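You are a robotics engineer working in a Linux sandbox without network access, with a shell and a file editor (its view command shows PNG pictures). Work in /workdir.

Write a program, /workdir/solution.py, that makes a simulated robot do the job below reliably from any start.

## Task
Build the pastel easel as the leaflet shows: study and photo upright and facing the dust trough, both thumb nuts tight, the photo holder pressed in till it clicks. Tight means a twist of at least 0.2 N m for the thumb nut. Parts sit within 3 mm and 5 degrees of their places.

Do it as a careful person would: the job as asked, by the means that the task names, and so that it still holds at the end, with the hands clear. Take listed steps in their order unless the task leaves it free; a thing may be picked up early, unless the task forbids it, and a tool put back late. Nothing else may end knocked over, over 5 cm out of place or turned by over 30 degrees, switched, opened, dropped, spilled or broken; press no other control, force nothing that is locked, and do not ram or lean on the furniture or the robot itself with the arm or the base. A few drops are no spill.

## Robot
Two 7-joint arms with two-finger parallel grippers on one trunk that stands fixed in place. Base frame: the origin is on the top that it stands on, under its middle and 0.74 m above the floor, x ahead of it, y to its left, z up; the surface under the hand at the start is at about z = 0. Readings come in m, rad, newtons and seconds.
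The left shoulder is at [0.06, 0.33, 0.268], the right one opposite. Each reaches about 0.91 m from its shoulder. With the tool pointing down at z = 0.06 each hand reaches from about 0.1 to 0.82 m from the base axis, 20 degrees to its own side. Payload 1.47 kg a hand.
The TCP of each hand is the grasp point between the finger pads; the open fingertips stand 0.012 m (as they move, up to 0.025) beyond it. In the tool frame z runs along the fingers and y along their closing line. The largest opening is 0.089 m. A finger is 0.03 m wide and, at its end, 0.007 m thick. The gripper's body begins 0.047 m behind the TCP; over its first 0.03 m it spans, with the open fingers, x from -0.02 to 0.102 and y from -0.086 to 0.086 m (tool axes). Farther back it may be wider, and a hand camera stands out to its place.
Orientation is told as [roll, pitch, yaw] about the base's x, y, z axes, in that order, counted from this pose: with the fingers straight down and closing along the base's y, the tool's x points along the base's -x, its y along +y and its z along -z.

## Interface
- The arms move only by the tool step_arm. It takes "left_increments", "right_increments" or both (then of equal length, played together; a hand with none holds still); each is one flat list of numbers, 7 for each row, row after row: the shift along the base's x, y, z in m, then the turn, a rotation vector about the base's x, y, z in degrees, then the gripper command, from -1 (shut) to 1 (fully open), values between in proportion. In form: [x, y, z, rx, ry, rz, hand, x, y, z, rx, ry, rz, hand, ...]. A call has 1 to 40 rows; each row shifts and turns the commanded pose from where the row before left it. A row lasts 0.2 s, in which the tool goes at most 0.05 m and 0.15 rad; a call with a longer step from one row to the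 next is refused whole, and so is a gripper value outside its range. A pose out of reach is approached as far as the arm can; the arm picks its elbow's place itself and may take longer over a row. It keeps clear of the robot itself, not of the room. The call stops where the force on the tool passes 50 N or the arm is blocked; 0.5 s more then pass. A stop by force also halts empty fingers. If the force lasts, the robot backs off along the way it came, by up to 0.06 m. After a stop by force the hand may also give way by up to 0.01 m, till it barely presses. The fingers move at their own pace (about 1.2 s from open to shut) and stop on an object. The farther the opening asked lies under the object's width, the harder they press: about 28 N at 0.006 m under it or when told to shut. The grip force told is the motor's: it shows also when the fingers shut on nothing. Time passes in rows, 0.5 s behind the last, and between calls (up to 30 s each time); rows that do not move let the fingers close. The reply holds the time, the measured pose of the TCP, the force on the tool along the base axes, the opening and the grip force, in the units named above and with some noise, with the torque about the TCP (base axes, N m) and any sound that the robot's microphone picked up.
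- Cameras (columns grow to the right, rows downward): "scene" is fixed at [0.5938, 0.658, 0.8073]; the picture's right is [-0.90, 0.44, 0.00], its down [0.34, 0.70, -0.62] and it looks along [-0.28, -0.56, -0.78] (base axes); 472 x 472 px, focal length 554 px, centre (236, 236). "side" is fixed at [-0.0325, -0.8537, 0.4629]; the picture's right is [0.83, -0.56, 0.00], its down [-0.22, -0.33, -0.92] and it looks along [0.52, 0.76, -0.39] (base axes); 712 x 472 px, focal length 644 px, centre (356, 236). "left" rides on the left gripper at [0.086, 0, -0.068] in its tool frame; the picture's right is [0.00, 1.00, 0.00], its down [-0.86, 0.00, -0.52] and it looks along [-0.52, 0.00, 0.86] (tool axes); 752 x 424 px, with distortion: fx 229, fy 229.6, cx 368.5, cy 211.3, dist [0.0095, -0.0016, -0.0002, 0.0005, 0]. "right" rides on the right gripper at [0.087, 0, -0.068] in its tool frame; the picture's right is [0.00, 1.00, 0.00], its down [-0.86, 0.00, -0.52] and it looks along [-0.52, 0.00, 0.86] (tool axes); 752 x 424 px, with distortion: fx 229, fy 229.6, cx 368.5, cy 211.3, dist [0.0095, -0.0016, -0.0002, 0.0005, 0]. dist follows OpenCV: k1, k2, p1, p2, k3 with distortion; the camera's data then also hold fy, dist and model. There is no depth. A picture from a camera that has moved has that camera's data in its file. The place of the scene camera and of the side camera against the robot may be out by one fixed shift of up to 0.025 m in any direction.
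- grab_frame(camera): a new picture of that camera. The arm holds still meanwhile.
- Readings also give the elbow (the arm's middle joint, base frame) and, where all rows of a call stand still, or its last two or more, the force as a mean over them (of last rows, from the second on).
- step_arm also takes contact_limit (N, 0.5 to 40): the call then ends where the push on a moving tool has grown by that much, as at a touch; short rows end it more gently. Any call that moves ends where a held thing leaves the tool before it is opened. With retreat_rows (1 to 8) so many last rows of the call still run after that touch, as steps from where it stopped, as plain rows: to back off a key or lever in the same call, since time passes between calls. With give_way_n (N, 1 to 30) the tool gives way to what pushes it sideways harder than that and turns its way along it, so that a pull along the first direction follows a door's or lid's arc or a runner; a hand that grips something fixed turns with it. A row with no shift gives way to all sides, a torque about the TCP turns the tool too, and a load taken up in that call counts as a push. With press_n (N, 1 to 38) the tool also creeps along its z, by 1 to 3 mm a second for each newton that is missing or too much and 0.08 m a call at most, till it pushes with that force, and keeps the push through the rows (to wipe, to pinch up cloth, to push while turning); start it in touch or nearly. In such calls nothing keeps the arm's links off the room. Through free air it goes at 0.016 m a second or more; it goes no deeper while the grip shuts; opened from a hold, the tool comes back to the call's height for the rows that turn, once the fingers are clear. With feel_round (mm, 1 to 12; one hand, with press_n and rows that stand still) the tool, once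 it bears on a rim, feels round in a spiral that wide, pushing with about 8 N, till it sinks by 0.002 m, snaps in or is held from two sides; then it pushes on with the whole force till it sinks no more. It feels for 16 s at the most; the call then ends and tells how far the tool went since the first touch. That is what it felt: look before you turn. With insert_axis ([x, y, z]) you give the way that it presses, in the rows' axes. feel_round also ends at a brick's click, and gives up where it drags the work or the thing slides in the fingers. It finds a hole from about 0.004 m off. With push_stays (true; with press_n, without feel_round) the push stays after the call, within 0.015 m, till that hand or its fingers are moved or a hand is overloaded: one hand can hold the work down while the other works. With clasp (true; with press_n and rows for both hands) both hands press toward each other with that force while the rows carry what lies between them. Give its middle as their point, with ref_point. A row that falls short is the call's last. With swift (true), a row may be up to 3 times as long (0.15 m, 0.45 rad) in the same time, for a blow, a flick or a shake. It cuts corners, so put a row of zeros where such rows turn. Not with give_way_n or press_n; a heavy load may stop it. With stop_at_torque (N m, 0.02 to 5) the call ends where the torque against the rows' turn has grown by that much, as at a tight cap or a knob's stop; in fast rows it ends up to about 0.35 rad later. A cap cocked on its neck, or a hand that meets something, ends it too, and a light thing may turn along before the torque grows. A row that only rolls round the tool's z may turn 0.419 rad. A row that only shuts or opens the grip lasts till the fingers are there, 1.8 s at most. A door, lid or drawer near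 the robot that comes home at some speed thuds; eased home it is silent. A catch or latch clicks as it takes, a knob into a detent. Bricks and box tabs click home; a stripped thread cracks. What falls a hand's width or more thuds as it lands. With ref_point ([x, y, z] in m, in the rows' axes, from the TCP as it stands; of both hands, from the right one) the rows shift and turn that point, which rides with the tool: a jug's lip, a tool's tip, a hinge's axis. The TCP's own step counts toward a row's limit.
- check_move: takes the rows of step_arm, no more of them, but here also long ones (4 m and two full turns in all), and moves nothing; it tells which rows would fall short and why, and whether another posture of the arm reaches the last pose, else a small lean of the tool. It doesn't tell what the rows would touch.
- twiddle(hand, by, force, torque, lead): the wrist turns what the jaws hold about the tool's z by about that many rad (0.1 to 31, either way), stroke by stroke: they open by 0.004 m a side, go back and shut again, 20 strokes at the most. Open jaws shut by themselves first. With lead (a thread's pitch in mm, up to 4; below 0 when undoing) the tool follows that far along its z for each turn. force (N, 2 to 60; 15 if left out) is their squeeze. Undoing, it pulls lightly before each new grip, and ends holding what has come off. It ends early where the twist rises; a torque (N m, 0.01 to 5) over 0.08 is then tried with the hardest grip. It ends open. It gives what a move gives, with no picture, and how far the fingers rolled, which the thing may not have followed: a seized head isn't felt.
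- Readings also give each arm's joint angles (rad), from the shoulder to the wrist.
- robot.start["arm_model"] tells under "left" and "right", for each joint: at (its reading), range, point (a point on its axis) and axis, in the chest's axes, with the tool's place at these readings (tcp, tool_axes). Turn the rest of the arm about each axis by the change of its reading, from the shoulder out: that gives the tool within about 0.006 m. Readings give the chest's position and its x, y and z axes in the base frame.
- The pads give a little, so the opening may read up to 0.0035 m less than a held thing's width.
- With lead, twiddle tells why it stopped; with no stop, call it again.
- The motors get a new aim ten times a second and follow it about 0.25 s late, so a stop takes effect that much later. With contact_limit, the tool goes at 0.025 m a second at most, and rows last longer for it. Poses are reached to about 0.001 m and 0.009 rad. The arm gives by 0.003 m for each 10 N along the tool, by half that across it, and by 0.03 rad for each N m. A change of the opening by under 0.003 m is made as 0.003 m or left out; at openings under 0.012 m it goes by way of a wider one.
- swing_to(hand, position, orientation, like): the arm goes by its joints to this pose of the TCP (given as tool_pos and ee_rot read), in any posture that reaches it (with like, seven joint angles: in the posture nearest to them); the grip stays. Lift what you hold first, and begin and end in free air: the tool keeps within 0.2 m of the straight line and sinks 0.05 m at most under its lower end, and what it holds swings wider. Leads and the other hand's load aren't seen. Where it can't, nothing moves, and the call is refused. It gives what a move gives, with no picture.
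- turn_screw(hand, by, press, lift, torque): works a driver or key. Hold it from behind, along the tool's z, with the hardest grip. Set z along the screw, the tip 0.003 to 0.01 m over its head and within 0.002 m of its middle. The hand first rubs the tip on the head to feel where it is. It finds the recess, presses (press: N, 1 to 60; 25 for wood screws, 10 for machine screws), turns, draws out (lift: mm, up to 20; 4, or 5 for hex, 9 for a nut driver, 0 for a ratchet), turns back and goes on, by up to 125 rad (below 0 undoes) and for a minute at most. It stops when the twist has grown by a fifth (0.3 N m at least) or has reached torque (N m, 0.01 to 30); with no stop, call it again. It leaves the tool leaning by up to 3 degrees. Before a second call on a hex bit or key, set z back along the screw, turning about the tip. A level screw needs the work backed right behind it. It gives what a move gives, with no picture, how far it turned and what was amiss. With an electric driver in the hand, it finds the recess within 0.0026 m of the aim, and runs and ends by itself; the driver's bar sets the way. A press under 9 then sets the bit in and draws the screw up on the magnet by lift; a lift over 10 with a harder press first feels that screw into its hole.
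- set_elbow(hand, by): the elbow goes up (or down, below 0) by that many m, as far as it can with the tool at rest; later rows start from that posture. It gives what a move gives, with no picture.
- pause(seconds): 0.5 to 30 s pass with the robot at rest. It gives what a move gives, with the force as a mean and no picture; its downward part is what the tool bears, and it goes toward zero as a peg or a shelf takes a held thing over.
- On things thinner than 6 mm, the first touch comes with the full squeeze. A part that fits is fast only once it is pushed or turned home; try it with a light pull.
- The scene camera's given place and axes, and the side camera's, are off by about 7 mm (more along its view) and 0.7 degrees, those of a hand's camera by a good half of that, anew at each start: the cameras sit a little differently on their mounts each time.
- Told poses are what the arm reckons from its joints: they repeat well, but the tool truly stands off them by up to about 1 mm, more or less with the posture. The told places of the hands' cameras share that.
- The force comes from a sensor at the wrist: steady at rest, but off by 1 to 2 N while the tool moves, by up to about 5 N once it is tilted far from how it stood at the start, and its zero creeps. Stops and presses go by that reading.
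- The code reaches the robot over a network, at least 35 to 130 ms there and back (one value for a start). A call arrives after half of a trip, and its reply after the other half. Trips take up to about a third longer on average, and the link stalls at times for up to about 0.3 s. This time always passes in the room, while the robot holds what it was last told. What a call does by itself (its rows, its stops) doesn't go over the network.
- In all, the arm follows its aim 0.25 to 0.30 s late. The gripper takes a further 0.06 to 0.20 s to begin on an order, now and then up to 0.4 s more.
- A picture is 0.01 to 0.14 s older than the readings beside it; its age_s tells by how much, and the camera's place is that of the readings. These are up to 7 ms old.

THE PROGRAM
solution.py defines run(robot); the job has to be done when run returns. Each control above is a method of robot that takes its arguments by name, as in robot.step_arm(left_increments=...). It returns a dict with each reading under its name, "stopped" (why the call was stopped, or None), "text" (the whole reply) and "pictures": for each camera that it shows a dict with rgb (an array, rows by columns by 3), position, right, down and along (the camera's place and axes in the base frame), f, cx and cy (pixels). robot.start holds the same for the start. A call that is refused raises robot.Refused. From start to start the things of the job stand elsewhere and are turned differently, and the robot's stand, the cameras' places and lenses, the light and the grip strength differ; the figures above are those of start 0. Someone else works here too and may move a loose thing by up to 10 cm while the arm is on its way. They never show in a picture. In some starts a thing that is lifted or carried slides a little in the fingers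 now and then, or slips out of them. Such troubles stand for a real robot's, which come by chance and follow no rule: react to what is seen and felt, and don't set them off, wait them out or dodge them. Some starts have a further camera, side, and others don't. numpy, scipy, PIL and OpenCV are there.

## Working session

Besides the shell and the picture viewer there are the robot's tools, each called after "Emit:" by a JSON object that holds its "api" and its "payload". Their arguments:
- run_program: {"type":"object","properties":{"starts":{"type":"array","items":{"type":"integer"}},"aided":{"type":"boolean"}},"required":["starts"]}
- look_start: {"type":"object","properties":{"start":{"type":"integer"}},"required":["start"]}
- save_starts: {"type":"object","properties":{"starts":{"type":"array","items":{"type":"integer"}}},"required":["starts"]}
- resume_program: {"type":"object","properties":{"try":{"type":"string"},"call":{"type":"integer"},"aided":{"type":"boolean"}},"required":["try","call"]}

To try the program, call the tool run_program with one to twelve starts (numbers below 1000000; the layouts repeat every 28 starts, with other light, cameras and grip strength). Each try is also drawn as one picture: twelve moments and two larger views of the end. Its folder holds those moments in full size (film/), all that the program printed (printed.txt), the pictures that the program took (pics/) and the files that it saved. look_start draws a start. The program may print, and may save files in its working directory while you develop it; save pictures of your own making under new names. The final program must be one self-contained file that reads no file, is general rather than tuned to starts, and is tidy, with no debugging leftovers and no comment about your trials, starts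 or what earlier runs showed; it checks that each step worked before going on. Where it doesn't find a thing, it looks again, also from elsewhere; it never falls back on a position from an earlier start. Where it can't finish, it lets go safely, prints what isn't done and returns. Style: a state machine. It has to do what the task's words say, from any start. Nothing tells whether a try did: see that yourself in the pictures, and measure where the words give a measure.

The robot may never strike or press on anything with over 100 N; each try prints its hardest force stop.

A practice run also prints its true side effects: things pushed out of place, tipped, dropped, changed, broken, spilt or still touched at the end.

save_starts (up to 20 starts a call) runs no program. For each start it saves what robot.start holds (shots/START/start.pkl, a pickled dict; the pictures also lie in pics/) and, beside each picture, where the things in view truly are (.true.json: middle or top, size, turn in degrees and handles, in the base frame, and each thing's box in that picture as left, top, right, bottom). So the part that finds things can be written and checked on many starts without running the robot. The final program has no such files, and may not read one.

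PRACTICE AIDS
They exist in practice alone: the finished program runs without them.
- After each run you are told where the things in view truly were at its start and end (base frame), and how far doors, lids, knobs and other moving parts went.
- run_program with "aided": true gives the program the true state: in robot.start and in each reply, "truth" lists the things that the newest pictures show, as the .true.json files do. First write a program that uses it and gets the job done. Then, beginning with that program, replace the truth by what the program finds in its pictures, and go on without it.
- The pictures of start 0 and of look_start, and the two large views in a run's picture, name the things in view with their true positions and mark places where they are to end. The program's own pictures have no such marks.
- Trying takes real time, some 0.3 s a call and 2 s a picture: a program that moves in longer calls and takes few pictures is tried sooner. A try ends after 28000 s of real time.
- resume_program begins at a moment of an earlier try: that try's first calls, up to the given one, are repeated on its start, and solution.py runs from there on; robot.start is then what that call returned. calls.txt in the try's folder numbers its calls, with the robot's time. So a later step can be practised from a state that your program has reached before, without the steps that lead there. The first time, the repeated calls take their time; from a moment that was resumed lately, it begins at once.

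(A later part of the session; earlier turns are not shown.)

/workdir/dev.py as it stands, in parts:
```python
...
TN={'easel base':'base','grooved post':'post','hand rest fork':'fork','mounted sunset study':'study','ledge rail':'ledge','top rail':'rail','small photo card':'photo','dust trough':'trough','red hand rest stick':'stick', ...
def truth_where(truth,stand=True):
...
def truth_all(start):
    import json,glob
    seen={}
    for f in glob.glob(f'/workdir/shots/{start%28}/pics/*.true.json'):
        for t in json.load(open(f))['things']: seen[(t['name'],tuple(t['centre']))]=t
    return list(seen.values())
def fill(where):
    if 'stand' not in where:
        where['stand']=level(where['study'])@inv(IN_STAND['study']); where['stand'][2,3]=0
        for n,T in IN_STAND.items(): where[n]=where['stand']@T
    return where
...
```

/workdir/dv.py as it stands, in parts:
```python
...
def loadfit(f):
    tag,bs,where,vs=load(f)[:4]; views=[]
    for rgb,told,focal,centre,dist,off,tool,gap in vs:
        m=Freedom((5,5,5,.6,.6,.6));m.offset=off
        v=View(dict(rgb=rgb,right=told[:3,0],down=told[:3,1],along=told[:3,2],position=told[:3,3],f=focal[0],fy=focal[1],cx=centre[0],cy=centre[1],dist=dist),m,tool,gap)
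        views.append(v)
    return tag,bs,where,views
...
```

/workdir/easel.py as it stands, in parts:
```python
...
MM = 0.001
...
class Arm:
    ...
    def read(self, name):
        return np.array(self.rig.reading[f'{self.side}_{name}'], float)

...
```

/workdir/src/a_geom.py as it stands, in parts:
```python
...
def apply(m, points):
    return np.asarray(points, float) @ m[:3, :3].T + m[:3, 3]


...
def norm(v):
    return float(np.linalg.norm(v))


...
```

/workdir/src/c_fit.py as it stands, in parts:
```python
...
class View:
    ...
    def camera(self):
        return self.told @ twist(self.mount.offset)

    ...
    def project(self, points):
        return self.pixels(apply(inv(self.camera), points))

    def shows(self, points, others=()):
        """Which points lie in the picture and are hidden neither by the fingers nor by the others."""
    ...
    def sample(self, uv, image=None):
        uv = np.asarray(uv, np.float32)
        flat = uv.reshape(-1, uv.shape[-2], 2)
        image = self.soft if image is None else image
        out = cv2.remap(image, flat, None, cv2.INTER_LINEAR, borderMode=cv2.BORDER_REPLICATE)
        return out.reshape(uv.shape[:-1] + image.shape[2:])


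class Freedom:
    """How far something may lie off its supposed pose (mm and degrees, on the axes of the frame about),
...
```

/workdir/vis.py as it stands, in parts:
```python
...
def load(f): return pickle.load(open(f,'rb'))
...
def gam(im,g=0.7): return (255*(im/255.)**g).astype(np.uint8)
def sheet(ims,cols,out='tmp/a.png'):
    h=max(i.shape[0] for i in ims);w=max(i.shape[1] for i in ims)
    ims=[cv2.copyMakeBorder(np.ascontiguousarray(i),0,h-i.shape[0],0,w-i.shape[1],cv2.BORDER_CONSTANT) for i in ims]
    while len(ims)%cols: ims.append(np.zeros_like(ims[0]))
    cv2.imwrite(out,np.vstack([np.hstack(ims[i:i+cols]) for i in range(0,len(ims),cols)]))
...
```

Emit:
{"api": "run_program", "payload": {"starts": [0,1,2,3,4,5,6,7,8,9,10,11], "aided": true}}

```text
start 0: the program ran to its end; ended at 121 s after 82 calls; force stops 0; side effects: none; picture: runs/019_start0/film.png
truly, at the start (base frame, m): easel base middle [0.267, -0.001, 0.015], turned -135.0 degrees; grooved post middle [0.385, 0.362, 0.104], turned -90.0 degrees; hand rest fork middle [0.32, 0.362, 0.046], turned -90.0 degrees; grooved post middle [0.385, 0.302, 0.104], turned 90.0 degrees; hand rest fork middle [0.32, 0.312, 0.046], turned -90.0 degrees; mounted sunset study middle [0.456, 0.287, 0.066], turned -90.0 degrees; ledge rail middle [0.308, -0.234, 0.026], turned 22.0 degrees; top rail middle [0.329, -0.287, 0.019], turned 22.0 degrees; small photo card middle [0.406, 0.229, 0.044], turned -90.0 degrees; dust trough middle [0.351, -0.343, 0.023], turned 22.0 degrees; red hand rest stick middle [0.372, -0.396, 0.018], turned 22.0 degrees; thumb nut middle [0.315, 0.257, 0.033], turned -90.0 degrees; thumb nut middle [0.315, 0.207, 0.033], turned -90.0 degrees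; photo holder middle [0.354, 0.438, 0.008], turned -12.0 degrees; grey batten rest middle [0.339, -0.313, 0.009], turned -68.0 degrees; grey parts stand middle [0.38, 0.287, 0.017], turned -90.0 degrees
truly, at the end (base frame, m): easel base middle [0.267, -0.001, 0.015], turned -135.0 degrees; grooved post middle [0.385, 0.362, 0.104], turned -90.0 degrees; hand rest fork middle [0.32, 0.362, 0.046], turned -90.0 degrees; grooved post middle [0.385, 0.302, 0.104], turned 90.0 degrees; hand rest fork middle [0.32, 0.312, 0.046], turned -90.0 degrees; mounted sunset study middle [0.456, 0.287, 0.066], turned -90.0 degrees; ledge rail middle [0.308, -0.234, 0.026], turned 22.0 degrees; top rail middle [0.329, -0.287, 0.019], turned 22.0 degrees; small photo card middle [0.406, 0.229, 0.044], turned -90.0 degrees; dust trough middle [0.351, -0.343, 0.023], turned 22.0 degrees; red hand rest stick middle [0.372, -0.396, 0.018], turned 22.0 degrees; thumb nut middle [0.315, 0.257, 0.033], turned -90.0 degrees; thumb nut middle [0.315, 0.207, 0.033], turned -90.0 degrees; photo holder middle [0.354, 0.438, 0.008], turned -12.0 degrees; red spray head middle [0.3, -0.595, 0.008], turned -90.0 degrees; grey parts stand middle [0.38, 0.287, 0.017], turned -90.0 degrees

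start 1: the program ran to its end; ended at 124 s after 82 calls; force stops 0; side effects: none; picture: runs/019_start1/film.png
truly, at the start (base frame, m): easel base middle [0.313, -0.005, 0.015], turned -31.0 degrees; grooved post middle [0.402, 0.359, 0.104], turned -95.0 degrees; hand rest fork middle [0.337, 0.364, 0.046], turned -95.0 degrees; grooved post middle [0.397, 0.299, 0.104], turned 85.0 degrees; hand rest fork middle [0.333, 0.314, 0.046], turned -95.0 degrees; mounted sunset study middle [0.466, 0.278, 0.066], turned -95.0 degrees; ledge rail middle [0.317, -0.251, 0.026], turned 26.0 degrees; top rail middle [0.342, -0.303, 0.019], turned 26.0 degrees; small photo card middle [0.411, 0.224, 0.044], turned -95.0 degrees; dust trough middle [0.368, -0.357, 0.023], turned 26.0 degrees; red hand rest stick middle [0.393, -0.408, 0.018], turned 26.0 degrees; thumb nut middle [0.323, 0.26, 0.033], turned -95.0 degrees; thumb nut middle [0.319, 0.21, 0.033], turned -95.0 degrees; photo holder middle [0.282, 0.455, 0.008], turned 73.0 degrees; grey batten rest middle [0.354, -0.328, 0.009], turned -64.0 degrees; easel leaflet middle [0.649, -0.106, 0.133], turned -90.0 degrees
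truly, at the end (base frame, m): easel base middle [0.313, -0.005, 0.015], turned -31.0 degrees; grooved post middle [0.402, 0.359, 0.104], turned -95.0 degrees; hand rest fork middle [0.337, 0.364, 0.046], turned -95.0 degrees; grooved post middle [0.397, 0.299, 0.104], turned 85.0 degrees; hand rest fork middle [0.333, 0.314, 0.046], turned -95.0 degrees; mounted sunset study middle [0.466, 0.278, 0.066], turned -95.0 degrees; ledge rail middle [0.317, -0.251, 0.026], turned 26.0 degrees; top rail middle [0.342, -0.303, 0.019], turned 26.0 degrees; small photo card middle [0.411, 0.224, 0.044], turned -95.0 degrees; dust trough middle [0.368, -0.357, 0.023], turned 26.0 degrees; red hand rest stick middle [0.393, -0.408, 0.018], turned 26.0 degrees; thumb nut middle [0.323, 0.26, 0.033], turned -95.0 degrees; thumb nut middle [0.319, 0.21, 0.033], turned -95.0 degrees; photo holder middle [0.282, 0.455, 0.008], turned 73.0 degrees; grey parts stand middle [0.391, 0.284, 0.017], turned -95.0 degrees; easel leaflet middle [0.649, -0.106, 0.133], turned -90.0 degrees

start 2: the program ran to its end; ended at 122 s after 82 calls; force stops 0; side effects: none; picture: runs/019_start2/film.png
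truly, at the start (base frame, m): easel base middle [0.301, 0.108, 0.015], turned -17.0 degrees; grooved post middle [0.289, 0.429, 0.104], turned -91.0 degrees; hand rest fork middle [0.224, 0.43, 0.046], turned -91.0 degrees; grooved post middle [0.287, 0.369, 0.104], turned 89.0 degrees; hand rest fork middle [0.223, 0.381, 0.046], turned -91.0 degrees; mounted sunset study middle [0.357, 0.352, 0.066], turned -91.0 degrees; ledge rail middle [0.377, -0.079, 0.026], turned 5.0 degrees; top rail middle [0.381, -0.135, 0.019], turned 5.0 degrees; small photo card middle [0.306, 0.295, 0.044], turned -91.0 degrees; dust trough middle [0.386, -0.195, 0.023], turned 5.0 degrees; red hand rest stick middle [0.391, -0.252, 0.018], turned 5.0 degrees; thumb nut middle [0.216, 0.326, 0.033], turned -91.0 degrees; thumb nut middle [0.215, 0.276, 0.033], turned -91.0 degrees; photo holder middle [0.38, 0.534, 0.008], turned -87.0 degrees; grey batten rest middle [0.384, -0.163, 0.009], turned -85.0 degrees; easel leaflet middle [0.619, 0.205, 0.133], turned -96.0 degrees
truly, at the end (base frame, m): easel base middle [0.301, 0.108, 0.015], turned -17.0 degrees; grooved post middle [0.289, 0.429, 0.104], turned -91.0 degrees; hand rest fork middle [0.224, 0.43, 0.046], turned -91.0 degrees; grooved post middle [0.287, 0.369, 0.104], turned 89.0 degrees; hand rest fork middle [0.223, 0.381, 0.046], turned -91.0 degrees; mounted sunset study middle [0.357, 0.352, 0.066], turned -91.0 degrees; ledge rail middle [0.377, -0.079, 0.026], turned 5.0 degrees; top rail middle [0.381, -0.135, 0.019], turned 5.0 degrees; small photo card middle [0.306, 0.295, 0.044], turned -91.0 degrees; dust trough middle [0.386, -0.195, 0.023], turned 5.0 degrees; red hand rest stick middle [0.391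, -0.252, 0.018], turned 5.0 degrees; thumb nut middle [0.216, 0.326, 0.033], turned -91.0 degrees; thumb nut middle [0.215, 0.276, 0.033], turned -91.0 degrees; photo holder middle [0.38, 0.534, 0.008], turned -87.0 degrees; grey parts stand middle [0.282, 0.354, 0.017], turned -91.0 degrees; easel leaflet middle [0.619, 0.205, 0.133], turned -96.0 degrees

start 3: the program ran to its end; ended at 123 s after 82 calls; force stops 0; side effects: none; picture: runs/019_start3/film.png
truly, at the start (base frame, m): easel base middle [0.257, 0.056, 0.015], turned -6.0 degrees; grooved post middle [0.437, 0.487, 0.104], turned -101.0 degrees; hand rest fork middle [0.373, 0.499, 0.046], turned -101.0 degrees; grooved post middle [0.425, 0.428, 0.104], turned 79.0 degrees; hand rest fork middle [0.364, 0.45, 0.046], turned -101.0 degrees; mounted sunset study middle [0.492, 0.4, 0.066], turned -101.0 degrees; ledge rail middle [0.325, -0.101, 0.026], turned -5.0 degrees; top rail middle [0.32, -0.158, 0.019], turned -5.0 degrees; small photo card middle [0.432, 0.353, 0.044], turned -101.0 degrees; dust trough middle [0.32, -0.351, 0.011], turned 176.0 degrees; red hand rest stick middle [0.31, -0.275, 0.018], turned -5.0 degrees; thumb nut middle [0.348, 0.397, 0.033], turned -101.0 degrees; thumb nut middle [0.339, 0.348, 0.033], turned -101.0 degrees; photo holder middle [0.291, 0.245, 0.008], turned 46.0 degrees; grey batten rest middle [0.318, -0.186, 0.009], turned -95.0 degrees; grey parts stand middle [0.418, 0.414, 0.017], turned -101.0 degrees
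truly, at the end (base frame, m): easel base middle [0.257, 0.056, 0.015], turned -6.0 degrees; grooved post middle [0.437, 0.487, 0.104], turned -101.0 degrees; hand rest fork middle [0.373, 0.499, 0.046], turned -101.0 degrees; grooved post middle [0.425, 0.428, 0.104], turned 79.0 degrees; hand rest fork middle [0.364, 0.45, 0.046], turned -101.0 degrees; mounted sunset study middle [0.492, 0.4, 0.066], turned -101.0 degrees; ledge rail middle [0.325, -0.101, 0.026], turned -5.0 degrees; top rail middle [0.32, -0.158, 0.019], turned -5.0 degrees; small photo card middle [0.432, 0.353, 0.044], turned -101.0 degrees; dust trough middle [0.32, -0.351, 0.011], turned 176.0 degrees; red hand rest stick middle [0.31, -0.275, 0.018], turned -5.0 degrees; thumb nut middle [0.348, 0.397, 0.033], turned -101.0 degrees; thumb nut middle [0.339, 0.348, 0.033], turned -101.0 degrees; photo holder middle [0.291, 0.245, 0.008], turned 46.0 degrees; grey batten rest middle [0.318, -0.186, 0.009], turned -95.0 degrees; pump stand middle [0.38, -0.958, 0.046], turned 0.0 degrees
truly, parts that move: light switch rocker turns from -7 (shut) to 7 (open) degrees: 7 at the start, 7 to 7 on the way, 7 at the end

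start 4: the program ran to its end; ended at 122 s after 82 calls; force stops 0; side effects: none; picture: runs/019_start4/film.png
truly, at the start (base frame, m): easel base middle [0.311, 0.047, 0.015], turned -172.0 degrees; grooved post middle [0.37, 0.498, 0.104], turned -117.0 degrees; hand rest fork middle [0.312, 0.528, 0.046], turned -117.0 degrees; grooved post middle [0.343, 0.445, 0.104], turned 63.0 degrees; hand rest fork middle [0.29, 0.483, 0.046], turned -117.0 degrees; mounted sunset study middle [0.399, 0.399, 0.066], turned -117.0 degrees; ledge rail middle [0.38, -0.321, 0.014], turned -4.0 degrees; top rail middle [0.334, -0.157, 0.019], turned 4.0 degrees; small photo card middle [0.328, 0.37, 0.044], turned -117.0 degrees; dust trough middle [0.428, -0.216, 0.02], turned 9.0 degrees; red hand rest stick middle [0.342, -0.274, 0.018], turned 4.0 degrees; thumb nut middle [0.26, 0.437, 0.033], turned -117.0 degrees; thumb nut middle [0.237, 0.392, 0.033], turned -117.0 degrees; photo holder middle [0.455, 0.2, 0.008], turned -59.0 degrees; grey batten rest middle [0.336, -0.185, 0.009], turned -86.0 degrees; grey parts stand middle [0.331, 0.434, 0.017], turned -117.0 degrees
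truly, at the end (base frame, m): easel base middle [0.311, 0.047, 0.015], turned -172.0 degrees; grooved post middle [0.37, 0.498, 0.104], turned -117.0 degrees; hand rest fork middle [0.312, 0.528, 0.046], turned -117.0 degrees; grooved post middle [0.343, 0.445, 0.104], turned 63.0 degrees; hand rest fork middle [0.29, 0.483, 0.046], turned -117.0 degrees; mounted sunset study middle [0.399, 0.399, 0.066], turned -117.0 degrees; ledge rail middle [0.38, -0.321, 0.014], turned -4.0 degrees; top rail middle [0.334, -0.157, 0.019], turned 4.0 degrees; small photo card middle [0.328, 0.37, 0.044], turned -117.0 degrees; dust trough middle [0.428, -0.216, 0.02], turned 9.0 degrees; red hand rest stick middle [0.342, -0.274, 0.018], turned 4.0 degrees; thumb nut middle [0.26, 0.437, 0.033], turned -117.0 degrees; thumb nut middle [0.237, 0.392, 0.033], turned -117.0 degrees; photo holder middle [0.455, 0.2, 0.008], turned -59.0 degrees; easel leaflet middle [0.606, 0.09, 0.133], turned -90.0 degrees; grey batten rest middle [0.336, -0.185, 0.009], turned -86.0 degrees
truly, parts that move: light switch rocker turns from -7 (shut) to 7 (open) degrees: 7 at the start, 7 to 7 on the way, 7 at the end

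start 5: the program ran to its end; ended at 119 s after 81 calls; force stops 0; side effects: none; picture: runs/019_start5/film.png
truly, at the start (base frame, m): easel base middle [0.225, -0.102, 0.015], turned 68.0 degrees; grooved post middle [0.377, 0.31, 0.104], turned -100.0 degrees; hand rest fork middle [0.313, 0.321, 0.046], turned -100.0 degrees; grooved post middle [0.367, 0.251, 0.104], turned 80.0 degrees; hand rest fork middle [0.305, 0.272, 0.046], turned -100.0 degrees; mounted sunset study middle [0.434, 0.225, 0.066], turned -100.0 degrees; ledge rail middle [0.431, -0.356, 0.026], turned -26.0 degrees; top rail middle [0.405, -0.407, 0.019], turned -26.0 degrees; small photo card middle [0.376, 0.176, 0.044], turned -100.0 degrees; dust trough middle [0.379, -0.461, 0.023], turned -26.0 degrees; red hand rest stick middle [0.354, -0.512, 0.018], turned -26.0 degrees; thumb nut middle [0.291, 0.219, 0.033], turned -100.0 degrees; thumb nut middle [0.282, 0.169, 0.033], turned -100.0 degrees; photo holder middle [0.516, 0.106, 0.008], turned -121.0 degrees; grey batten rest middle [0.393, -0.432, 0.009], turned -116.0 degrees; grey parts stand middle [0.36, 0.237, 0.017], turned -100.0 degrees
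truly, at the end (base frame, m): easel base middle [0.225, -0.102, 0.015], turned 68.0 degrees; grooved post middle [0.377, 0.31, 0.104], turned -100.0 degrees; grooved post middle [0.367, 0.251, 0.104], turned 80.0 degrees; hand rest fork middle [0.305, 0.272, 0.046], turned -100.0 degrees; mounted sunset study middle [0.434, 0.225, 0.066], turned -100.0 degrees; ledge rail middle [0.431, -0.356, 0.026], turned -26.0 degrees; top rail middle [0.405, -0.407, 0.019], turned -26.0 degrees; small photo card middle [0.376, 0.176, 0.044], turned -100.0 degrees; dust trough middle [0.379, -0.461, 0.023], turned -26.0 degrees; red hand rest stick middle [0.354, -0.512, 0.018], turned -26.0 degrees; thumb nut middle [0.291, 0.219, 0.033], turned -100.0 degrees; thumb nut middle [0.282, 0.169, 0.033], turned -100.0 degrees; photo holder middle [0.516, 0.106, 0.008], turned -121.0 degrees; small yellow bottle middle [0.299, -0.62, 0.056], turned -75.0 degrees; small teal bottle middle [0.38, -0.62, 0.056], turned -105.0 degrees; red spray head middle [0.3, -0.695, 0.008], turned -90.0 degrees
truly, parts that move: light switch rocker turns from -7 (shut) to 7 (open) degrees: 7 at the start, 7 to 7 on the way, 7 at the end

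start 6: the program ran to its end; ended at 121 s after 81 calls; force stops 0; side effects: none; picture: runs/019_start6/film.png
truly, at the start (base frame, m): easel base middle [0.293, 0.033, 0.015], turned -17.0 degrees; grooved post middle [0.271, 0.374, 0.104], turned -80.0 degrees; hand rest fork middle [0.207, 0.363, 0.046], turned -80.0 degrees; grooved post middle [0.281, 0.315, 0.104], turned 93.0 degrees; hand rest fork middle [0.215, 0.314, 0.046], turned -80.0 degrees; mounted sunset study middle [0.353, 0.312, 0.066], turned -80.0 degrees; ledge rail middle [0.334, -0.161, 0.026], turned 19.0 degrees; top rail middle [0.352, -0.214, 0.019], turned 19.0 degrees; small photo card middle [0.314, 0.246, 0.044], turned -80.0 degrees; dust trough middle [0.372, -0.271, 0.023], turned 19.0 degrees; red hand rest stick middle [0.391, -0.325, 0.018], turned 19.0 degrees; thumb nut middle [0.22, 0.259, 0.033], turned -80.0 degrees; thumb nut middle [0.228, 0.209, 0.033], turned -80.0 degrees; photo holder middle [0.408, 0.493, 0.008], turned 157.0 degrees; small red bottle middle [0.46, -0.47, 0.056], turned -90.0 degrees; easel leaflet middle [0.631, 0.099, 0.133], turned -93.0 degrees
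truly, at the end (base frame, m): easel base middle [0.293, 0.033, 0.015], turned -17.0 degrees; grooved post middle [0.271, 0.374, 0.104], turned -80.0 degrees; hand rest fork middle [0.207, 0.363, 0.046], turned -80.0 degrees; grooved post middle [0.281, 0.315, 0.104], turned 93.0 degrees; hand rest fork middle [0.215, 0.314, 0.046], turned -80.0 degrees; mounted sunset study middle [0.353, 0.312, 0.066], turned -80.0 degrees; ledge rail middle [0.334, -0.161, 0.026], turned 19.0 degrees; top rail middle [0.352, -0.214, 0.019], turned 19.0 degrees; small photo card middle [0.314, 0.246, 0.044], turned -80.0 degrees; dust trough middle [0.372, -0.271, 0.023], turned 19.0 degrees; red hand rest stick middle [0.391, -0.325, 0.018], turned 19.0 degrees; thumb nut middle [0.22, 0.259, 0.033], turned -80.0 degrees; thumb nut middle [0.228, 0.209, 0.033], turned -80.0 degrees; photo holder middle [0.408, 0.493, 0.008], turned 157.0 degrees; grey parts stand middle [0.279, 0.299, 0.017], turned -80.0 degrees; grey batten rest middle [0.361, -0.241, 0.009], turned -71.0 degrees

start 7: the program ran to its end; ended at 117 s after 82 calls; force stops 0; side effects: none; picture: runs/019_start7/film.png
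truly, at the start (base frame, m): easel base middle [0.354, 0.005, 0.015], turned -85.0 degrees; grooved post middle [0.397, 0.363, 0.104], turned -89.0 degrees; hand rest fork middle [0.332, 0.361, 0.046], turned -89.0 degrees; grooved post middle [0.398, 0.303, 0.104], turned 91.0 degrees; hand rest fork middle [0.333, 0.311, 0.046], turned -89.0 degrees; mounted sunset study middle [0.469, 0.289, 0.066], turned -89.0 degrees; ledge rail middle [0.364, -0.225, 0.025], turned -14.0 degrees; top rail middle [0.409, -0.307, 0.019], turned -21.0 degrees; small photo card middle [0.42, 0.23, 0.044], turned -89.0 degrees; dust trough middle [0.388, -0.363, 0.023], turned -21.0 degrees; red hand rest stick middle [0.367, -0.416, 0.018], turned -21.0 degrees; thumb nut middle [0.329, 0.256, 0.033], turned -89.0 degrees; thumb nut middle [0.33, 0.206, 0.033], turned -89.0 degrees; photo holder middle [0.489, 0.059, 0.008], turned 7.0 degrees; grey batten rest middle [0.399, -0.333, 0.009], turned -111.0 degrees; easel leaflet middle [0.639, 0.01, 0.133], turned -88.0 degrees
truly, at the end (base frame, m): easel base middle [0.354, 0.005, 0.015], turned -85.0 degrees; grooved post middle [0.397, 0.363, 0.104], turned -89.0 degrees; hand rest fork middle [0.332, 0.361, 0.046], turned -89.0 degrees; grooved post middle [0.398, 0.303, 0.104], turned 91.0 degrees; hand rest fork middle [0.333, 0.311, 0.046], turned -89.0 degrees; mounted sunset study middle [0.469, 0.289, 0.066], turned -89.0 degrees; ledge rail middle [0.364, -0.225, 0.025], turned -14.0 degrees; top rail middle [0.409, -0.307, 0.019], turned -21.0 degrees; small photo card middle [0.42, 0.23, 0.044], turned -89.0 degrees; dust trough middle [0.388, -0.363, 0.023], turned -21.0 degrees; red hand rest stick middle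 [0.367, -0.416, 0.018], turned -21.0 degrees; thumb nut middle [0.329, 0.256, 0.033], turned -89.0 degrees; thumb nut middle [0.33, 0.206, 0.033], turned -89.0 degrees; photo holder middle [0.489, 0.059, 0.008], turned 7.0 degrees; easel leaflet middle [0.639, 0.01, 0.133], turned -88.0 degrees; grey parts stand middle [0.393, 0.288, 0.017], turned -89.0 degrees

start 8: the program ran to its end; ended at 121 s after 81 calls; force stops 0; side effects: none; picture: runs/019_start8/film.png
truly, at the start (base frame, m): easel base middle [0.314, 0.001, 0.015], turned -48.0 degrees; grooved post middle [0.346, 0.4, 0.104], turned -109.0 degrees; hand rest fork middle [0.284, 0.421, 0.046], turned -109.0 degrees; grooved post middle [0.327, 0.344, 0.104], turned 71.0 degrees; hand rest fork middle [0.268, 0.374, 0.046], turned -109.0 degrees; mounted sunset study middle [0.389, 0.307, 0.066], turned -109.0 degrees; ledge rail middle [0.466, -0.225, 0.026], turned -6.0 degrees; top rail middle [0.46, -0.282, 0.019], turned -6.0 degrees; small photo card middle [0.323, 0.268, 0.044], turned -109.0 degrees; dust trough middle [0.455, -0.341, 0.023], turned -6.0 degrees; red hand rest stick middle [0.449, -0.398, 0.018], turned -6.0 degrees; thumb nut middle [0.246, 0.323, 0.033], turned -109.0 degrees; thumb nut middle [0.23, 0.276, 0.033], turned -109.0 degrees; photo holder middle [0.522, 0.171, 0.008], turned -114.0 degrees; easel leaflet middle [0.635, 0.092, 0.133], turned -95.0 degrees; grey parts stand middle [0.317, 0.331, 0.017], turned -109.0 degrees
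truly, at the end (base frame, m): easel base middle [0.314, 0.001, 0.015], turned -48.0 degrees; grooved post middle [0.346, 0.4, 0.104], turned -109.0 degrees; hand rest fork middle [0.284, 0.421, 0.046], turned -109.0 degrees; grooved post middle [0.327, 0.344, 0.104], turned 71.0 degrees; hand rest fork middle [0.268, 0.374, 0.046], turned -109.0 degrees; mounted sunset study middle [0.389, 0.307, 0.066], turned -109.0 degrees; ledge rail middle [0.466, -0.225, 0.026], turned -6.0 degrees; top rail middle [0.46, -0.282, 0.019], turned -6.0 degrees; small photo card middle [0.323, 0.268, 0.044], turned -109.0 degrees; dust trough middle [0.455, -0.341, 0.023], turned -6.0 degrees; red hand rest stick middle [0.449, -0.398, 0.018], turned -6.0 degrees; thumb nut middle [0.246, 0.323, 0.033], turned -109.0 degrees; thumb nut middle [0.23, 0.276, 0.033], turned -109.0 degrees; photo holder middle [0.522, 0.171, 0.008], turned -114.0 degrees; easel leaflet middle [0.635, 0.092, 0.133], turned -95.0 degrees; red spray head middle [0.3, -0.595, 0.008], turned -90.0 degrees

start 9: the program crashed; ended at 124 s after 82 calls; force stops 0; side effects: none; picture: runs/019_start9/film.png
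truly, at the start (base frame, m): easel base middle [0.323, -0.074, 0.015], turned 150.0 degrees; grooved post middle [0.375, 0.302, 0.104], turned -94.0 degrees; hand rest fork middle [0.31, 0.307, 0.046], turned -94.0 degrees; grooved post middle [0.37, 0.243, 0.104], turned 86.0 degrees; hand rest fork middle [0.306, 0.258, 0.046], turned -94.0 degrees; mounted sunset study middle [0.439, 0.222, 0.066], turned -94.0 degrees; ledge rail middle [0.349, -0.308, 0.026], turned 21.0 degrees; top rail middle [0.37, -0.361, 0.019], turned 21.0 degrees; small photo card middle [0.385, 0.168, 0.044], turned -94.0 degrees; dust trough middle [0.391, -0.417, 0.023], turned 21.0 degrees; red hand rest stick middle [0.412, -0.47, 0.018], turned 21.0 degrees; thumb nut middle [0.297, 0.203, 0.033], turned -94.0 degrees; thumb nut middle [0.293, 0.153, 0.033], turned -94.0 degrees; photo holder middle [0.228, 0.125, 0.008], turned -143.0 degrees; grey batten rest middle [0.38, -0.387, 0.009], turned -69.0 degrees; small red bottle middle [0.46, -0.57, 0.056], turned -90.0 degrees
truly, at the end (base frame, m): easel base middle [0.323, -0.074, 0.015], turned 150.0 degrees; grooved post middle [0.375, 0.302, 0.104], turned -94.0 degrees; hand rest fork middle [0.31, 0.307, 0.046], turned -94.0 degrees; grooved post middle [0.37, 0.243, 0.104], turned 86.0 degrees; hand rest fork middle [0.306, 0.258, 0.046], turned -94.0 degrees; mounted sunset study middle [0.439, 0.222, 0.066], turned -94.0 degrees; ledge rail middle [0.349, -0.308, 0.026], turned 21.0 degrees; top rail middle [0.37, -0.361, 0.019], turned 21.0 degrees; small photo card middle [0.385, 0.168, 0.044], turned -94.0 degrees; dust trough middle [0.391, -0.417, 0.023], turned 21.0 degrees; red hand rest stick middle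 [0.412, -0.47, 0.018], turned 21.0 degrees; thumb nut middle [0.297, 0.203, 0.033], turned -94.0 degrees; thumb nut middle [0.293, 0.153, 0.033], turned -94.0 degrees; photo holder middle [0.228, 0.125, 0.008], turned -143.0 degrees; grey parts stand middle [0.364, 0.228, 0.017], turned -94.0 degrees; small yellow bottle middle [0.3, -0.57, 0.056], turned -75.0 degrees
truly, parts that move: light switch rocker turns from -7 (shut) to 7 (open) degrees: 7 at the start, 7 to 7 on the way, 7 at the end
Traceback (most recent call last):
  File "solution.py", line 5, in run
    job.survey()
    ~~~~~~~~~~^^
  File "/workdir/dev.py", line 104, in survey
    self.calibrate(self.rig.right);self.calibrate(self.rig.left)
                                   ~~~~~~~~~~~~~~^^^^^^^^^^^^^^^
  File "/workdir/easel.py", line 1233, in calibrate
    self.travel(arm, hand_pose((*base[:2, 3], 0.235), arm.chain.polar(base)[0] + arm.sign * angle * DEG))
    ~~~~~~~~~~~^^^^^^^^^^^^^^^^^^^^^^^^^^^^^^^^^^^^^^^^^^^^^^^^^^^^^^^^^^^^^^^^^^^^^^^^^^^^^^^^^^^^^^^^^^
  File "/workdir/easel.py", line 1100, in travel
    raise NoWay('there is no way to the pose')
easel.NoWay: there is no way to the pose

start 10: the program ran to its end; ended at 122 s after 82 calls; force stops 0; side effects: none; picture: runs/019_start10/film.png
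truly, at the start (base frame, m): easel base middle [0.244, 0.012, 0.015], turned -38.0 degrees; grooved post middle [0.348, 0.393, 0.104], turned -103.0 degrees; hand rest fork middle [0.285, 0.408, 0.046], turned -103.0 degrees; grooved post middle [0.335, 0.335, 0.104], turned 77.0 degrees; hand rest fork middle [0.274, 0.359, 0.046], turned -103.0 degrees; mounted sunset study middle [0.401, 0.305, 0.066], turned -103.0 degrees; ledge rail middle [0.387, -0.217, 0.026], turned -3.0 degrees; top rail middle [0.356, -0.293, 0.019], turned 9.0 degrees; small photo card middle [0.339, 0.259, 0.044], turned -103.0 degrees; dust trough middle [0.365, -0.352, 0.023], turned 9.0 degrees; red hand rest stick middle [0.373, -0.408, 0.018], turned 9.0 degrees; thumb nut middle [0.257, 0.306, 0.033], turned -103.0 degrees; thumb nut middle [0.246, 0.257, 0.033], turned -103.0 degrees; photo holder middle [0.515, 0.308, 0.008], turned 2.0 degrees; grey parts stand middle [0.327, 0.321, 0.017], turned -103.0 degrees; easel leaflet middle [0.641, 0.004, 0.133], turned -87.0 degrees
truly, at the end (base frame, m): easel base middle [0.244, 0.012, 0.015], turned -38.0 degrees; grooved post middle [0.348, 0.393, 0.104], turned -103.0 degrees; hand rest fork middle [0.285, 0.408, 0.046], turned -103.0 degrees; grooved post middle [0.335, 0.335, 0.104], turned 77.0 degrees; hand rest fork middle [0.274, 0.359, 0.046], turned -103.0 degrees; mounted sunset study middle [0.401, 0.305, 0.066], turned -103.0 degrees; ledge rail middle [0.387, -0.217, 0.026], turned -3.0 degrees; top rail middle [0.356, -0.293, 0.019], turned 9.0 degrees; small photo card middle [0.339, 0.259, 0.044], turned -103.0 degrees; dust trough middle [0.365, -0.352, 0.023], turned 9.0 degrees; red hand rest stick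 middle [0.373, -0.408, 0.018], turned 9.0 degrees; thumb nut middle [0.257, 0.306, 0.033], turned -103.0 degrees; thumb nut middle [0.246, 0.257, 0.033], turned -103.0 degrees; photo holder middle [0.515, 0.308, 0.008], turned 2.0 degrees; red spray head middle [0.3, -0.595, 0.008], turned -90.0 degrees; small yellow bottle middle [0.3, -0.52, 0.056], turned -75.0 degrees
truly, parts that move: light switch rocker turns from -7 (shut) to 7 (open) degrees: 7 at the start, 7 to 7 on the way, 7 at the end

start 11: the program ran to its end; ended at 122 s after 82 calls; force stops 0; side effects: none; picture: runs/019_start11/film.png
truly, at the start (base frame, m): easel base middle [0.232, -0.045, 0.015], turned -3.0 degrees; grooved post middle [0.392, 0.293, 0.104], turned -72.0 degrees; hand rest fork middle [0.33, 0.273, 0.046], turned -72.0 degrees; grooved post middle [0.41, 0.235, 0.104], turned 108.0 degrees; hand rest fork middle [0.345, 0.225, 0.046], turned -72.0 degrees; mounted sunset study middle [0.482, 0.243, 0.066], turned -72.0 degrees; ledge rail middle [0.412, -0.233, 0.026], turned -28.0 degrees; top rail middle [0.385, -0.283, 0.019], turned -28.0 degrees; small photo card middle [0.452, 0.172, 0.044], turned -72.0 degrees; dust trough middle [0.357, -0.336, 0.023], turned -28.0 degrees; red hand rest stick middle [0.33, -0.386, 0.018], turned -28.0 degrees; thumb nut middle [0.357, 0.171, 0.033], turned -72.0 degrees; thumb nut middle [0.373, 0.124, 0.033], turned -72.0 degrees; photo holder middle [0.234, 0.219, 0.008], turned -27.0 degrees; grey batten rest middle [0.372, -0.308, 0.009], turned -118.0 degrees; grey parts stand middle [0.41, 0.22, 0.017], turned -72.0 degrees
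truly, at the end (base frame, m): easel base middle [0.232, -0.045, 0.015], turned -3.0 degrees; grooved post middle [0.392, 0.293, 0.104], turned -72.0 degrees; hand rest fork middle [0.33, 0.273, 0.046], turned -72.0 degrees; grooved post middle [0.41, 0.235, 0.104], turned 108.0 degrees; hand rest fork middle [0.345, 0.225, 0.046], turned -72.0 degrees; mounted sunset study middle [0.482, 0.243, 0.066], turned -72.0 degrees; ledge rail middle [0.412, -0.233, 0.026], turned -28.0 degrees; top rail middle [0.385, -0.283, 0.019], turned -28.0 degrees; small photo card middle [0.452, 0.172, 0.044], turned -72.0 degrees; dust trough middle [0.357, -0.336, 0.023], turned -28.0 degrees; red hand rest stick middle [0.33, -0.386, 0.018], turned -28.0 degrees; thumb nut middle [0.357, 0.171, 0.033], turned -72.0 degrees; thumb nut middle [0.373, 0.124, 0.033], turned -72.0 degrees; photo holder middle [0.234, 0.219, 0.008], turned -27.0 degrees; small yellow bottle middle [0.3, -0.62, 0.056], turned -75.0 degrees; small teal bottle middle [0.38, -0.62, 0.056], turned -105.0 degrees
truly, parts that move: light switch rocker turns from -7 (shut) to 7 (open) degrees: 7 at the start, 7 to 7 on the way, 7 at the end
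```

```bash
cd /workdir
grep -h "check_move" runs/019_start*/log.txt | cut -c1-330 | head; cat > t_ortho.py <<'E'
from dv import *
import sys
def surv(s,run='019'):
    tag,bs,where,views=loadfit(f'runs/{run}_start{s}/fits/001.pkl')
    return views
def ortho(v,z,res=0.002):
    xs=np.arange(0.0,0.8,res);ys=np.arange(-0.8,0.8,res)
    P=np.stack(np.meshgrid(xs,ys,[z],indexing='ij'),-1).reshape(-1,3)
    ok=v.shows(P).reshape(len(xs),len(ys));uv=v.project(P).reshape(len(xs),len(ys),2)
    d=np.linalg.norm(P-v.camera[:3,3],axis=1).reshape(ok.shape)
    return v.sample(uv),ok*(0.4/d)**4
if __name__=='__main__':
    ims=[]
    for s in sys.argv[1:]:
        V=surv(s);O=[ortho(v,0.025) for v in V]
        m=sum(i*w[...,None] for i,w in O)/np.maximum(sum(w for i,w in O),1e-6)[...,None]
        ims.append(gam(m[::-1,::-1,::-1].astype(np.uint8),0.8))
    sheet(ims,2)
E
python t_ortho.py 0 2 4 5 7 8
```

```text
(no output)
```

View /workdir/tmp/a.png

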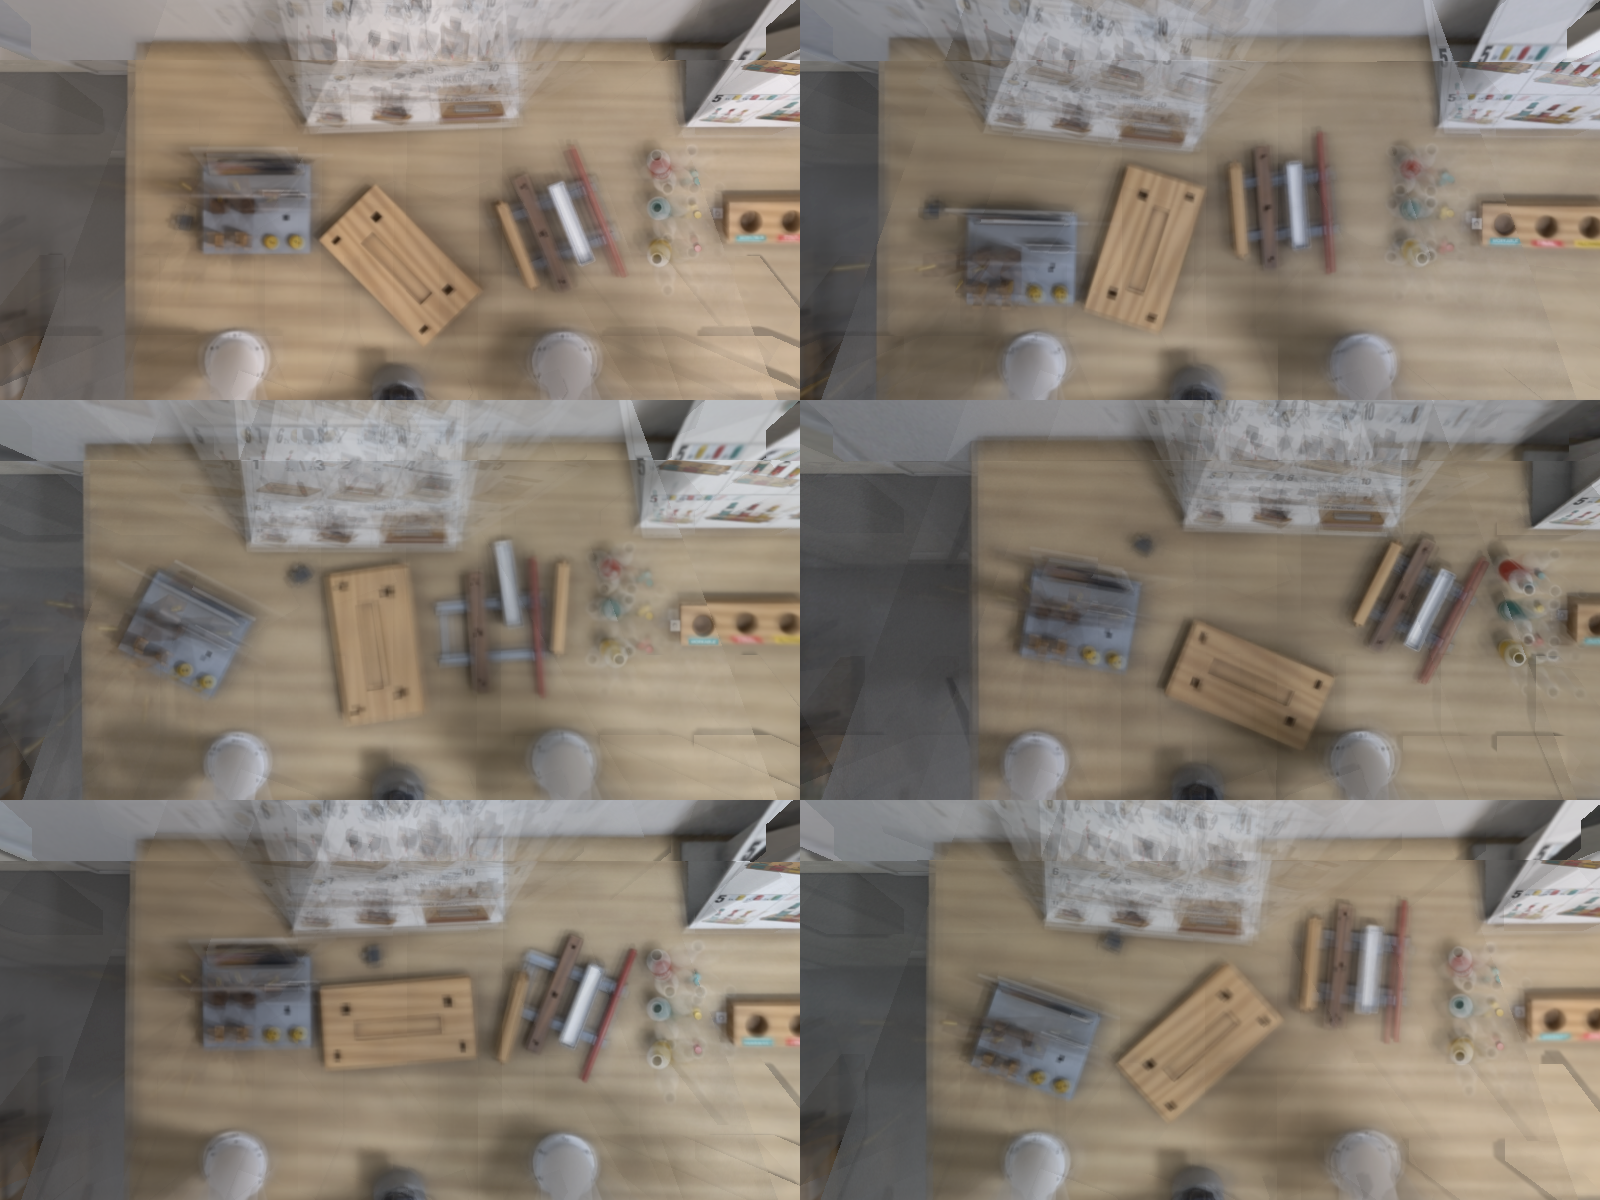

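```bash
cd /workdir && grep -h -A1 "UNWIND\|check_move" runs/019_start9/log.txt | cut -c1-300 | head -5; cat > sv.py <<'E'
"""survey data"""
from dev import *
from dv import loadfit,load,gam,up
def surv(s,run=None,cal=True):
    import glob
    d=sorted(glob.glob(f'runs/{run or "0[12][09]"}_start{s}'))[-1] if run else [d for r in RUNS for d in glob.glob(f'runs/{r}_start{s}')][-1]
    views=loadfit(d+'/fits/001.pkl')[3]
    cut=next(k for k in range(1,len(views)) if views[k].focal[0]!=views[0].focal[0])
    m=[Freedom((5,5,5,.6,.6,.6)) for _ in range(2)]
    for k,v in enumerate(views): v.mount=m[k>=cut]
    if cal:
        for n in (2,3):
            if os.path.exists(d+f'/fits/00{n}.pkl'):
                c=loadfit(d+f'/fits/00{n}.pkl')[3][0]
                m[int(c.focal[0]!=views[0].focal[0])].offset=c.mount.offset
    truth={t['name']+str(t['centre']):t for t in truth_all(s)}
    if os.path.exists(d+'/seen.pkl'): truth.update({t['name']+str(t['centre']):t for t in load(d+'/seen.pkl')})
    return views,list(truth.values())
RUNS=['019']
E
python - <<'E'
from sv import *
import collections
for s in range(28):
    o=[]
    for t in truth_all(s):
        n=TN.get(t['name'])
        if n in('ledge','rail','trough','stick','holder'):
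            z=t['centre'][2]*1000-{'ledge':14,'rail':7,'trough':11,'stick':6,'holder':8}[n]
            if abs(z-(12 if n!='holder' else 0))>0.7 or (n!='holder' and n!='stick' and t['tilt']>0): o.append((n,round(z),t['tilt']))
    print(s,o,end='; ')
C=collections.defaultdict(list)
for s in (0,1,2,3,4,5,6,7,8,10,11):
    V,T=surv(s);W=fill(truth_where(T))
    P=np.stack(np.meshgrid(np.arange(.15,.5,.005),np.arange(-.5,.5,.005),[0]),-1).reshape(-1,3)
    for m in (V[0].mount,V[-1].mount):
        vs=[v for v in V if v.mount is m]
        tab=np.median(np.concatenate([v.sample(v.project(P)[None])[0][v.shows(P)] for v in vs]),0)
        C['table'].append(np.log(np.array([tab[0]/tab[1],tab[2]/tab[1],tab.mean()/128])))
        for n,p in dict(base=(0,-55,30),stand=(90,-20,26),rest=(-100,55,12),ledge=(0,0,28),rail=(50,0,14),trough=(0,0,3),stick=(0,0,5),holder=(0,8,22)).items():
            if n not in W: continue
            w=W[n];q=apply(w,np.array([p])*MM)
            if n=='rest': q=apply(w,np.array([(0,55,12),(0,-55,12)])*MM)
            vv=sorted([v for v in vs if v.shows(q).all()],key=lambda v:norm(v.camera[:3,3]-q[0]))[:3]
            if vv and norm(vv[0].camera[:3,3]-q[0])<0.44:
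                c=np.mean([v.sample(v.project(q)[None])[0].mean(0) for v in vv],0)/tab
                C[n].append(np.log([c[0]/c[1],c[2]/c[1],c.mean()]))
print()
for n,c in C.items(): c=np.array(c);print(n,len(c),np.median(c,0),c.std(0),c.min(0),c.max(0))
E
```

```text
[118] UNWIND
0 []; 1 []; 2 []; 3 [('trough', 0, 0)]; 4 [('ledge', 0, 0), ('trough', 9, 6)]; 5 []; 6 []; 7 [('ledge', 11, 7)]; 8 []; 9 []; 10 [('ledge', 12, 7)]; 11 []; 12 []; 13 [('trough', 0, 0)]; 14 []; 15 [('ledge', 0, 0), ('rail', 0, 0), ('trough', 0, 0)]; 16 [('ledge', 0, 0)]; 17 [('ledge', 7, 4), ('trough', 0, 0)]; 18 [('ledge', 3, 2)]; 19 []; 20 [('ledge', 0, 0)]; 21 [('ledge', 9, 5)]; 22 [('trough', 0, 0)]; 23 []; 24 [('rail', 0, 0)]; 25 [('trough', 0, 0)]; 26 []; 27 [('ledge', 0, 0)]; Traceback (most recent call last):
  File "<stdin>", line 13, in <module>
  File "/workdir/sv.py", line 8, in surv
    cut=next(k for k in range(1,len(views)) if views[k].focal[0]!=views[0].focal[0])
StopIteration
```

```bash
cd /workdir && python - <<'E'
s=open('sv.py').read()
s=s.replace("views[k].focal[0]!=views[0].focal[0])","views[k].tool[1,3]<0.01)").replace("m[int(c.focal[0]!=views[0].focal[0])]","m[3-n]")
open('sv.py','w').write(s)
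E
python - <<'E'
from sv import *
import collections
C=collections.defaultdict(list)
for s in (0,1,2,3,4,5,6,7,8,10,11):
    V,T=surv(s);W=fill(truth_where(T))
    P=np.stack(np.meshgrid(np.arange(.15,.5,.005),np.arange(-.5,.5,.005),[0]),-1).reshape(-1,3)
    for m in (V[0].mount,V[-1].mount):
        vs=[v for v in V if v.mount is m]
        tab=np.median(np.concatenate([v.sample(v.project(P)[None])[0][v.shows(P)] for v in vs]),0)
        C['table'].append(np.log(np.array([tab[0]/tab[1],tab[2]/tab[1],tab.mean()/128])))
        for n,p in dict(base=(0,-55,30),stand=(90,-20,26),rest=(-100,55,12),ledge=(0,0,28),rail=(50,0,14),trough=(0,0,3),stick=(0,0,5),holder=(0,8,22),**{'nut 1':(8,0,14),'post 1':(-8,8,169),'fork 1':(0,10,72)}).items():
            if n not in W: continue
            w=W[n];q=apply(w,np.array([p])*MM)
            if n=='rest': q=apply(w,np.array([(0,55,12),(0,-55,12)])*MM)
            vv=sorted([v for v in vs if v.shows(q).all()],key=lambda v:norm(v.camera[:3,3]-q[0]))[:3]
            if vv and norm(vv[0].camera[:3,3]-q[0])<0.44:
                c=np.mean([v.sample(v.project(q)[None])[0].mean(0) for v in vv],0)/tab
                C[n].append(np.log([c[0]/c[1],c[2]/c[1],c.mean()]))
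print()
for n,c in C.items(): c=np.array(c);print(n,len(c),np.median(c,0),c.std(0),c.min(0),c.max(0))
E
grep -B3 -A3 UNWIND runs/019_start9/log.txt | cut -c1-200
```

```text
table 22 [ 0.119 -0.174 -0.223] [0.039 0.037 0.094] [ 0.022 -0.228 -0.439] [ 0.188 -0.082 -0.051]
base 22 [ 0.08  -0.106  0.171] [0.016 0.023 0.193] [ 0.053 -0.152 -0.181] [ 0.11  -0.063  0.418]
stand 13 [-0.205  0.305  0.188] [0.01  0.014 0.11 ] [-0.227  0.273 -0.148] [-0.194  0.32   0.298]
holder 13 [-0.183  0.265 -0.815] [0.014 0.014 0.14 ] [-0.211  0.241 -1.096] [-0.167  0.295 -0.563]
nut 1 11 [ 0.101 -0.811 -0.112] [0.03  0.069 0.114] [ 0.032 -0.907 -0.304] [ 0.131 -0.681  0.062]
post 1 11 [ 0.106  0.014 -0.482] [0.017 0.128 0.161] [ 0.075 -0.321 -0.96 ] [ 0.14   0.052 -0.448]
fork 1 11 [ 0.11  -0.108 -0.047] [0.01  0.018 0.132] [ 0.093 -0.135 -0.439] [ 0.124 -0.085  0.072]
rest 11 [-0.231  0.341  0.058] [0.005 0.01  0.065] [-0.239  0.319 -0.095] [-0.224  0.353  0.096]
ledge 13 [ 0.067 -0.092  0.231] [0.009 0.015 0.139] [ 0.054 -0.117 -0.023] [ 0.089 -0.069  0.481]
rail 14 [ 0.068  0.086 -0.299] [0.014 0.018 0.103] [ 0.03   0.068 -0.446] [ 0.084  0.132 -0.089]
trough 11 [-0.167  0.232  0.772] [0.016 0.036 0.101] [-0.18   0.151  0.487] [-0.129  0.267  0.908]
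stick 11 [ 0.534  0.208 -0.203] [0.053 0.022 0.142] [ 0.426  0.175 -0.527] [0.639 0.242 0.081]
[78]   fit 1
[95]   fit 2 
       base    sup 0.90 n 829 off [-1.4 -0.6 -0.  -0.   0.  -0.9] err [ 0.5  1.4 -0. ] yaw -0.9 tilt 0.0/0
[118] UNWIND
```

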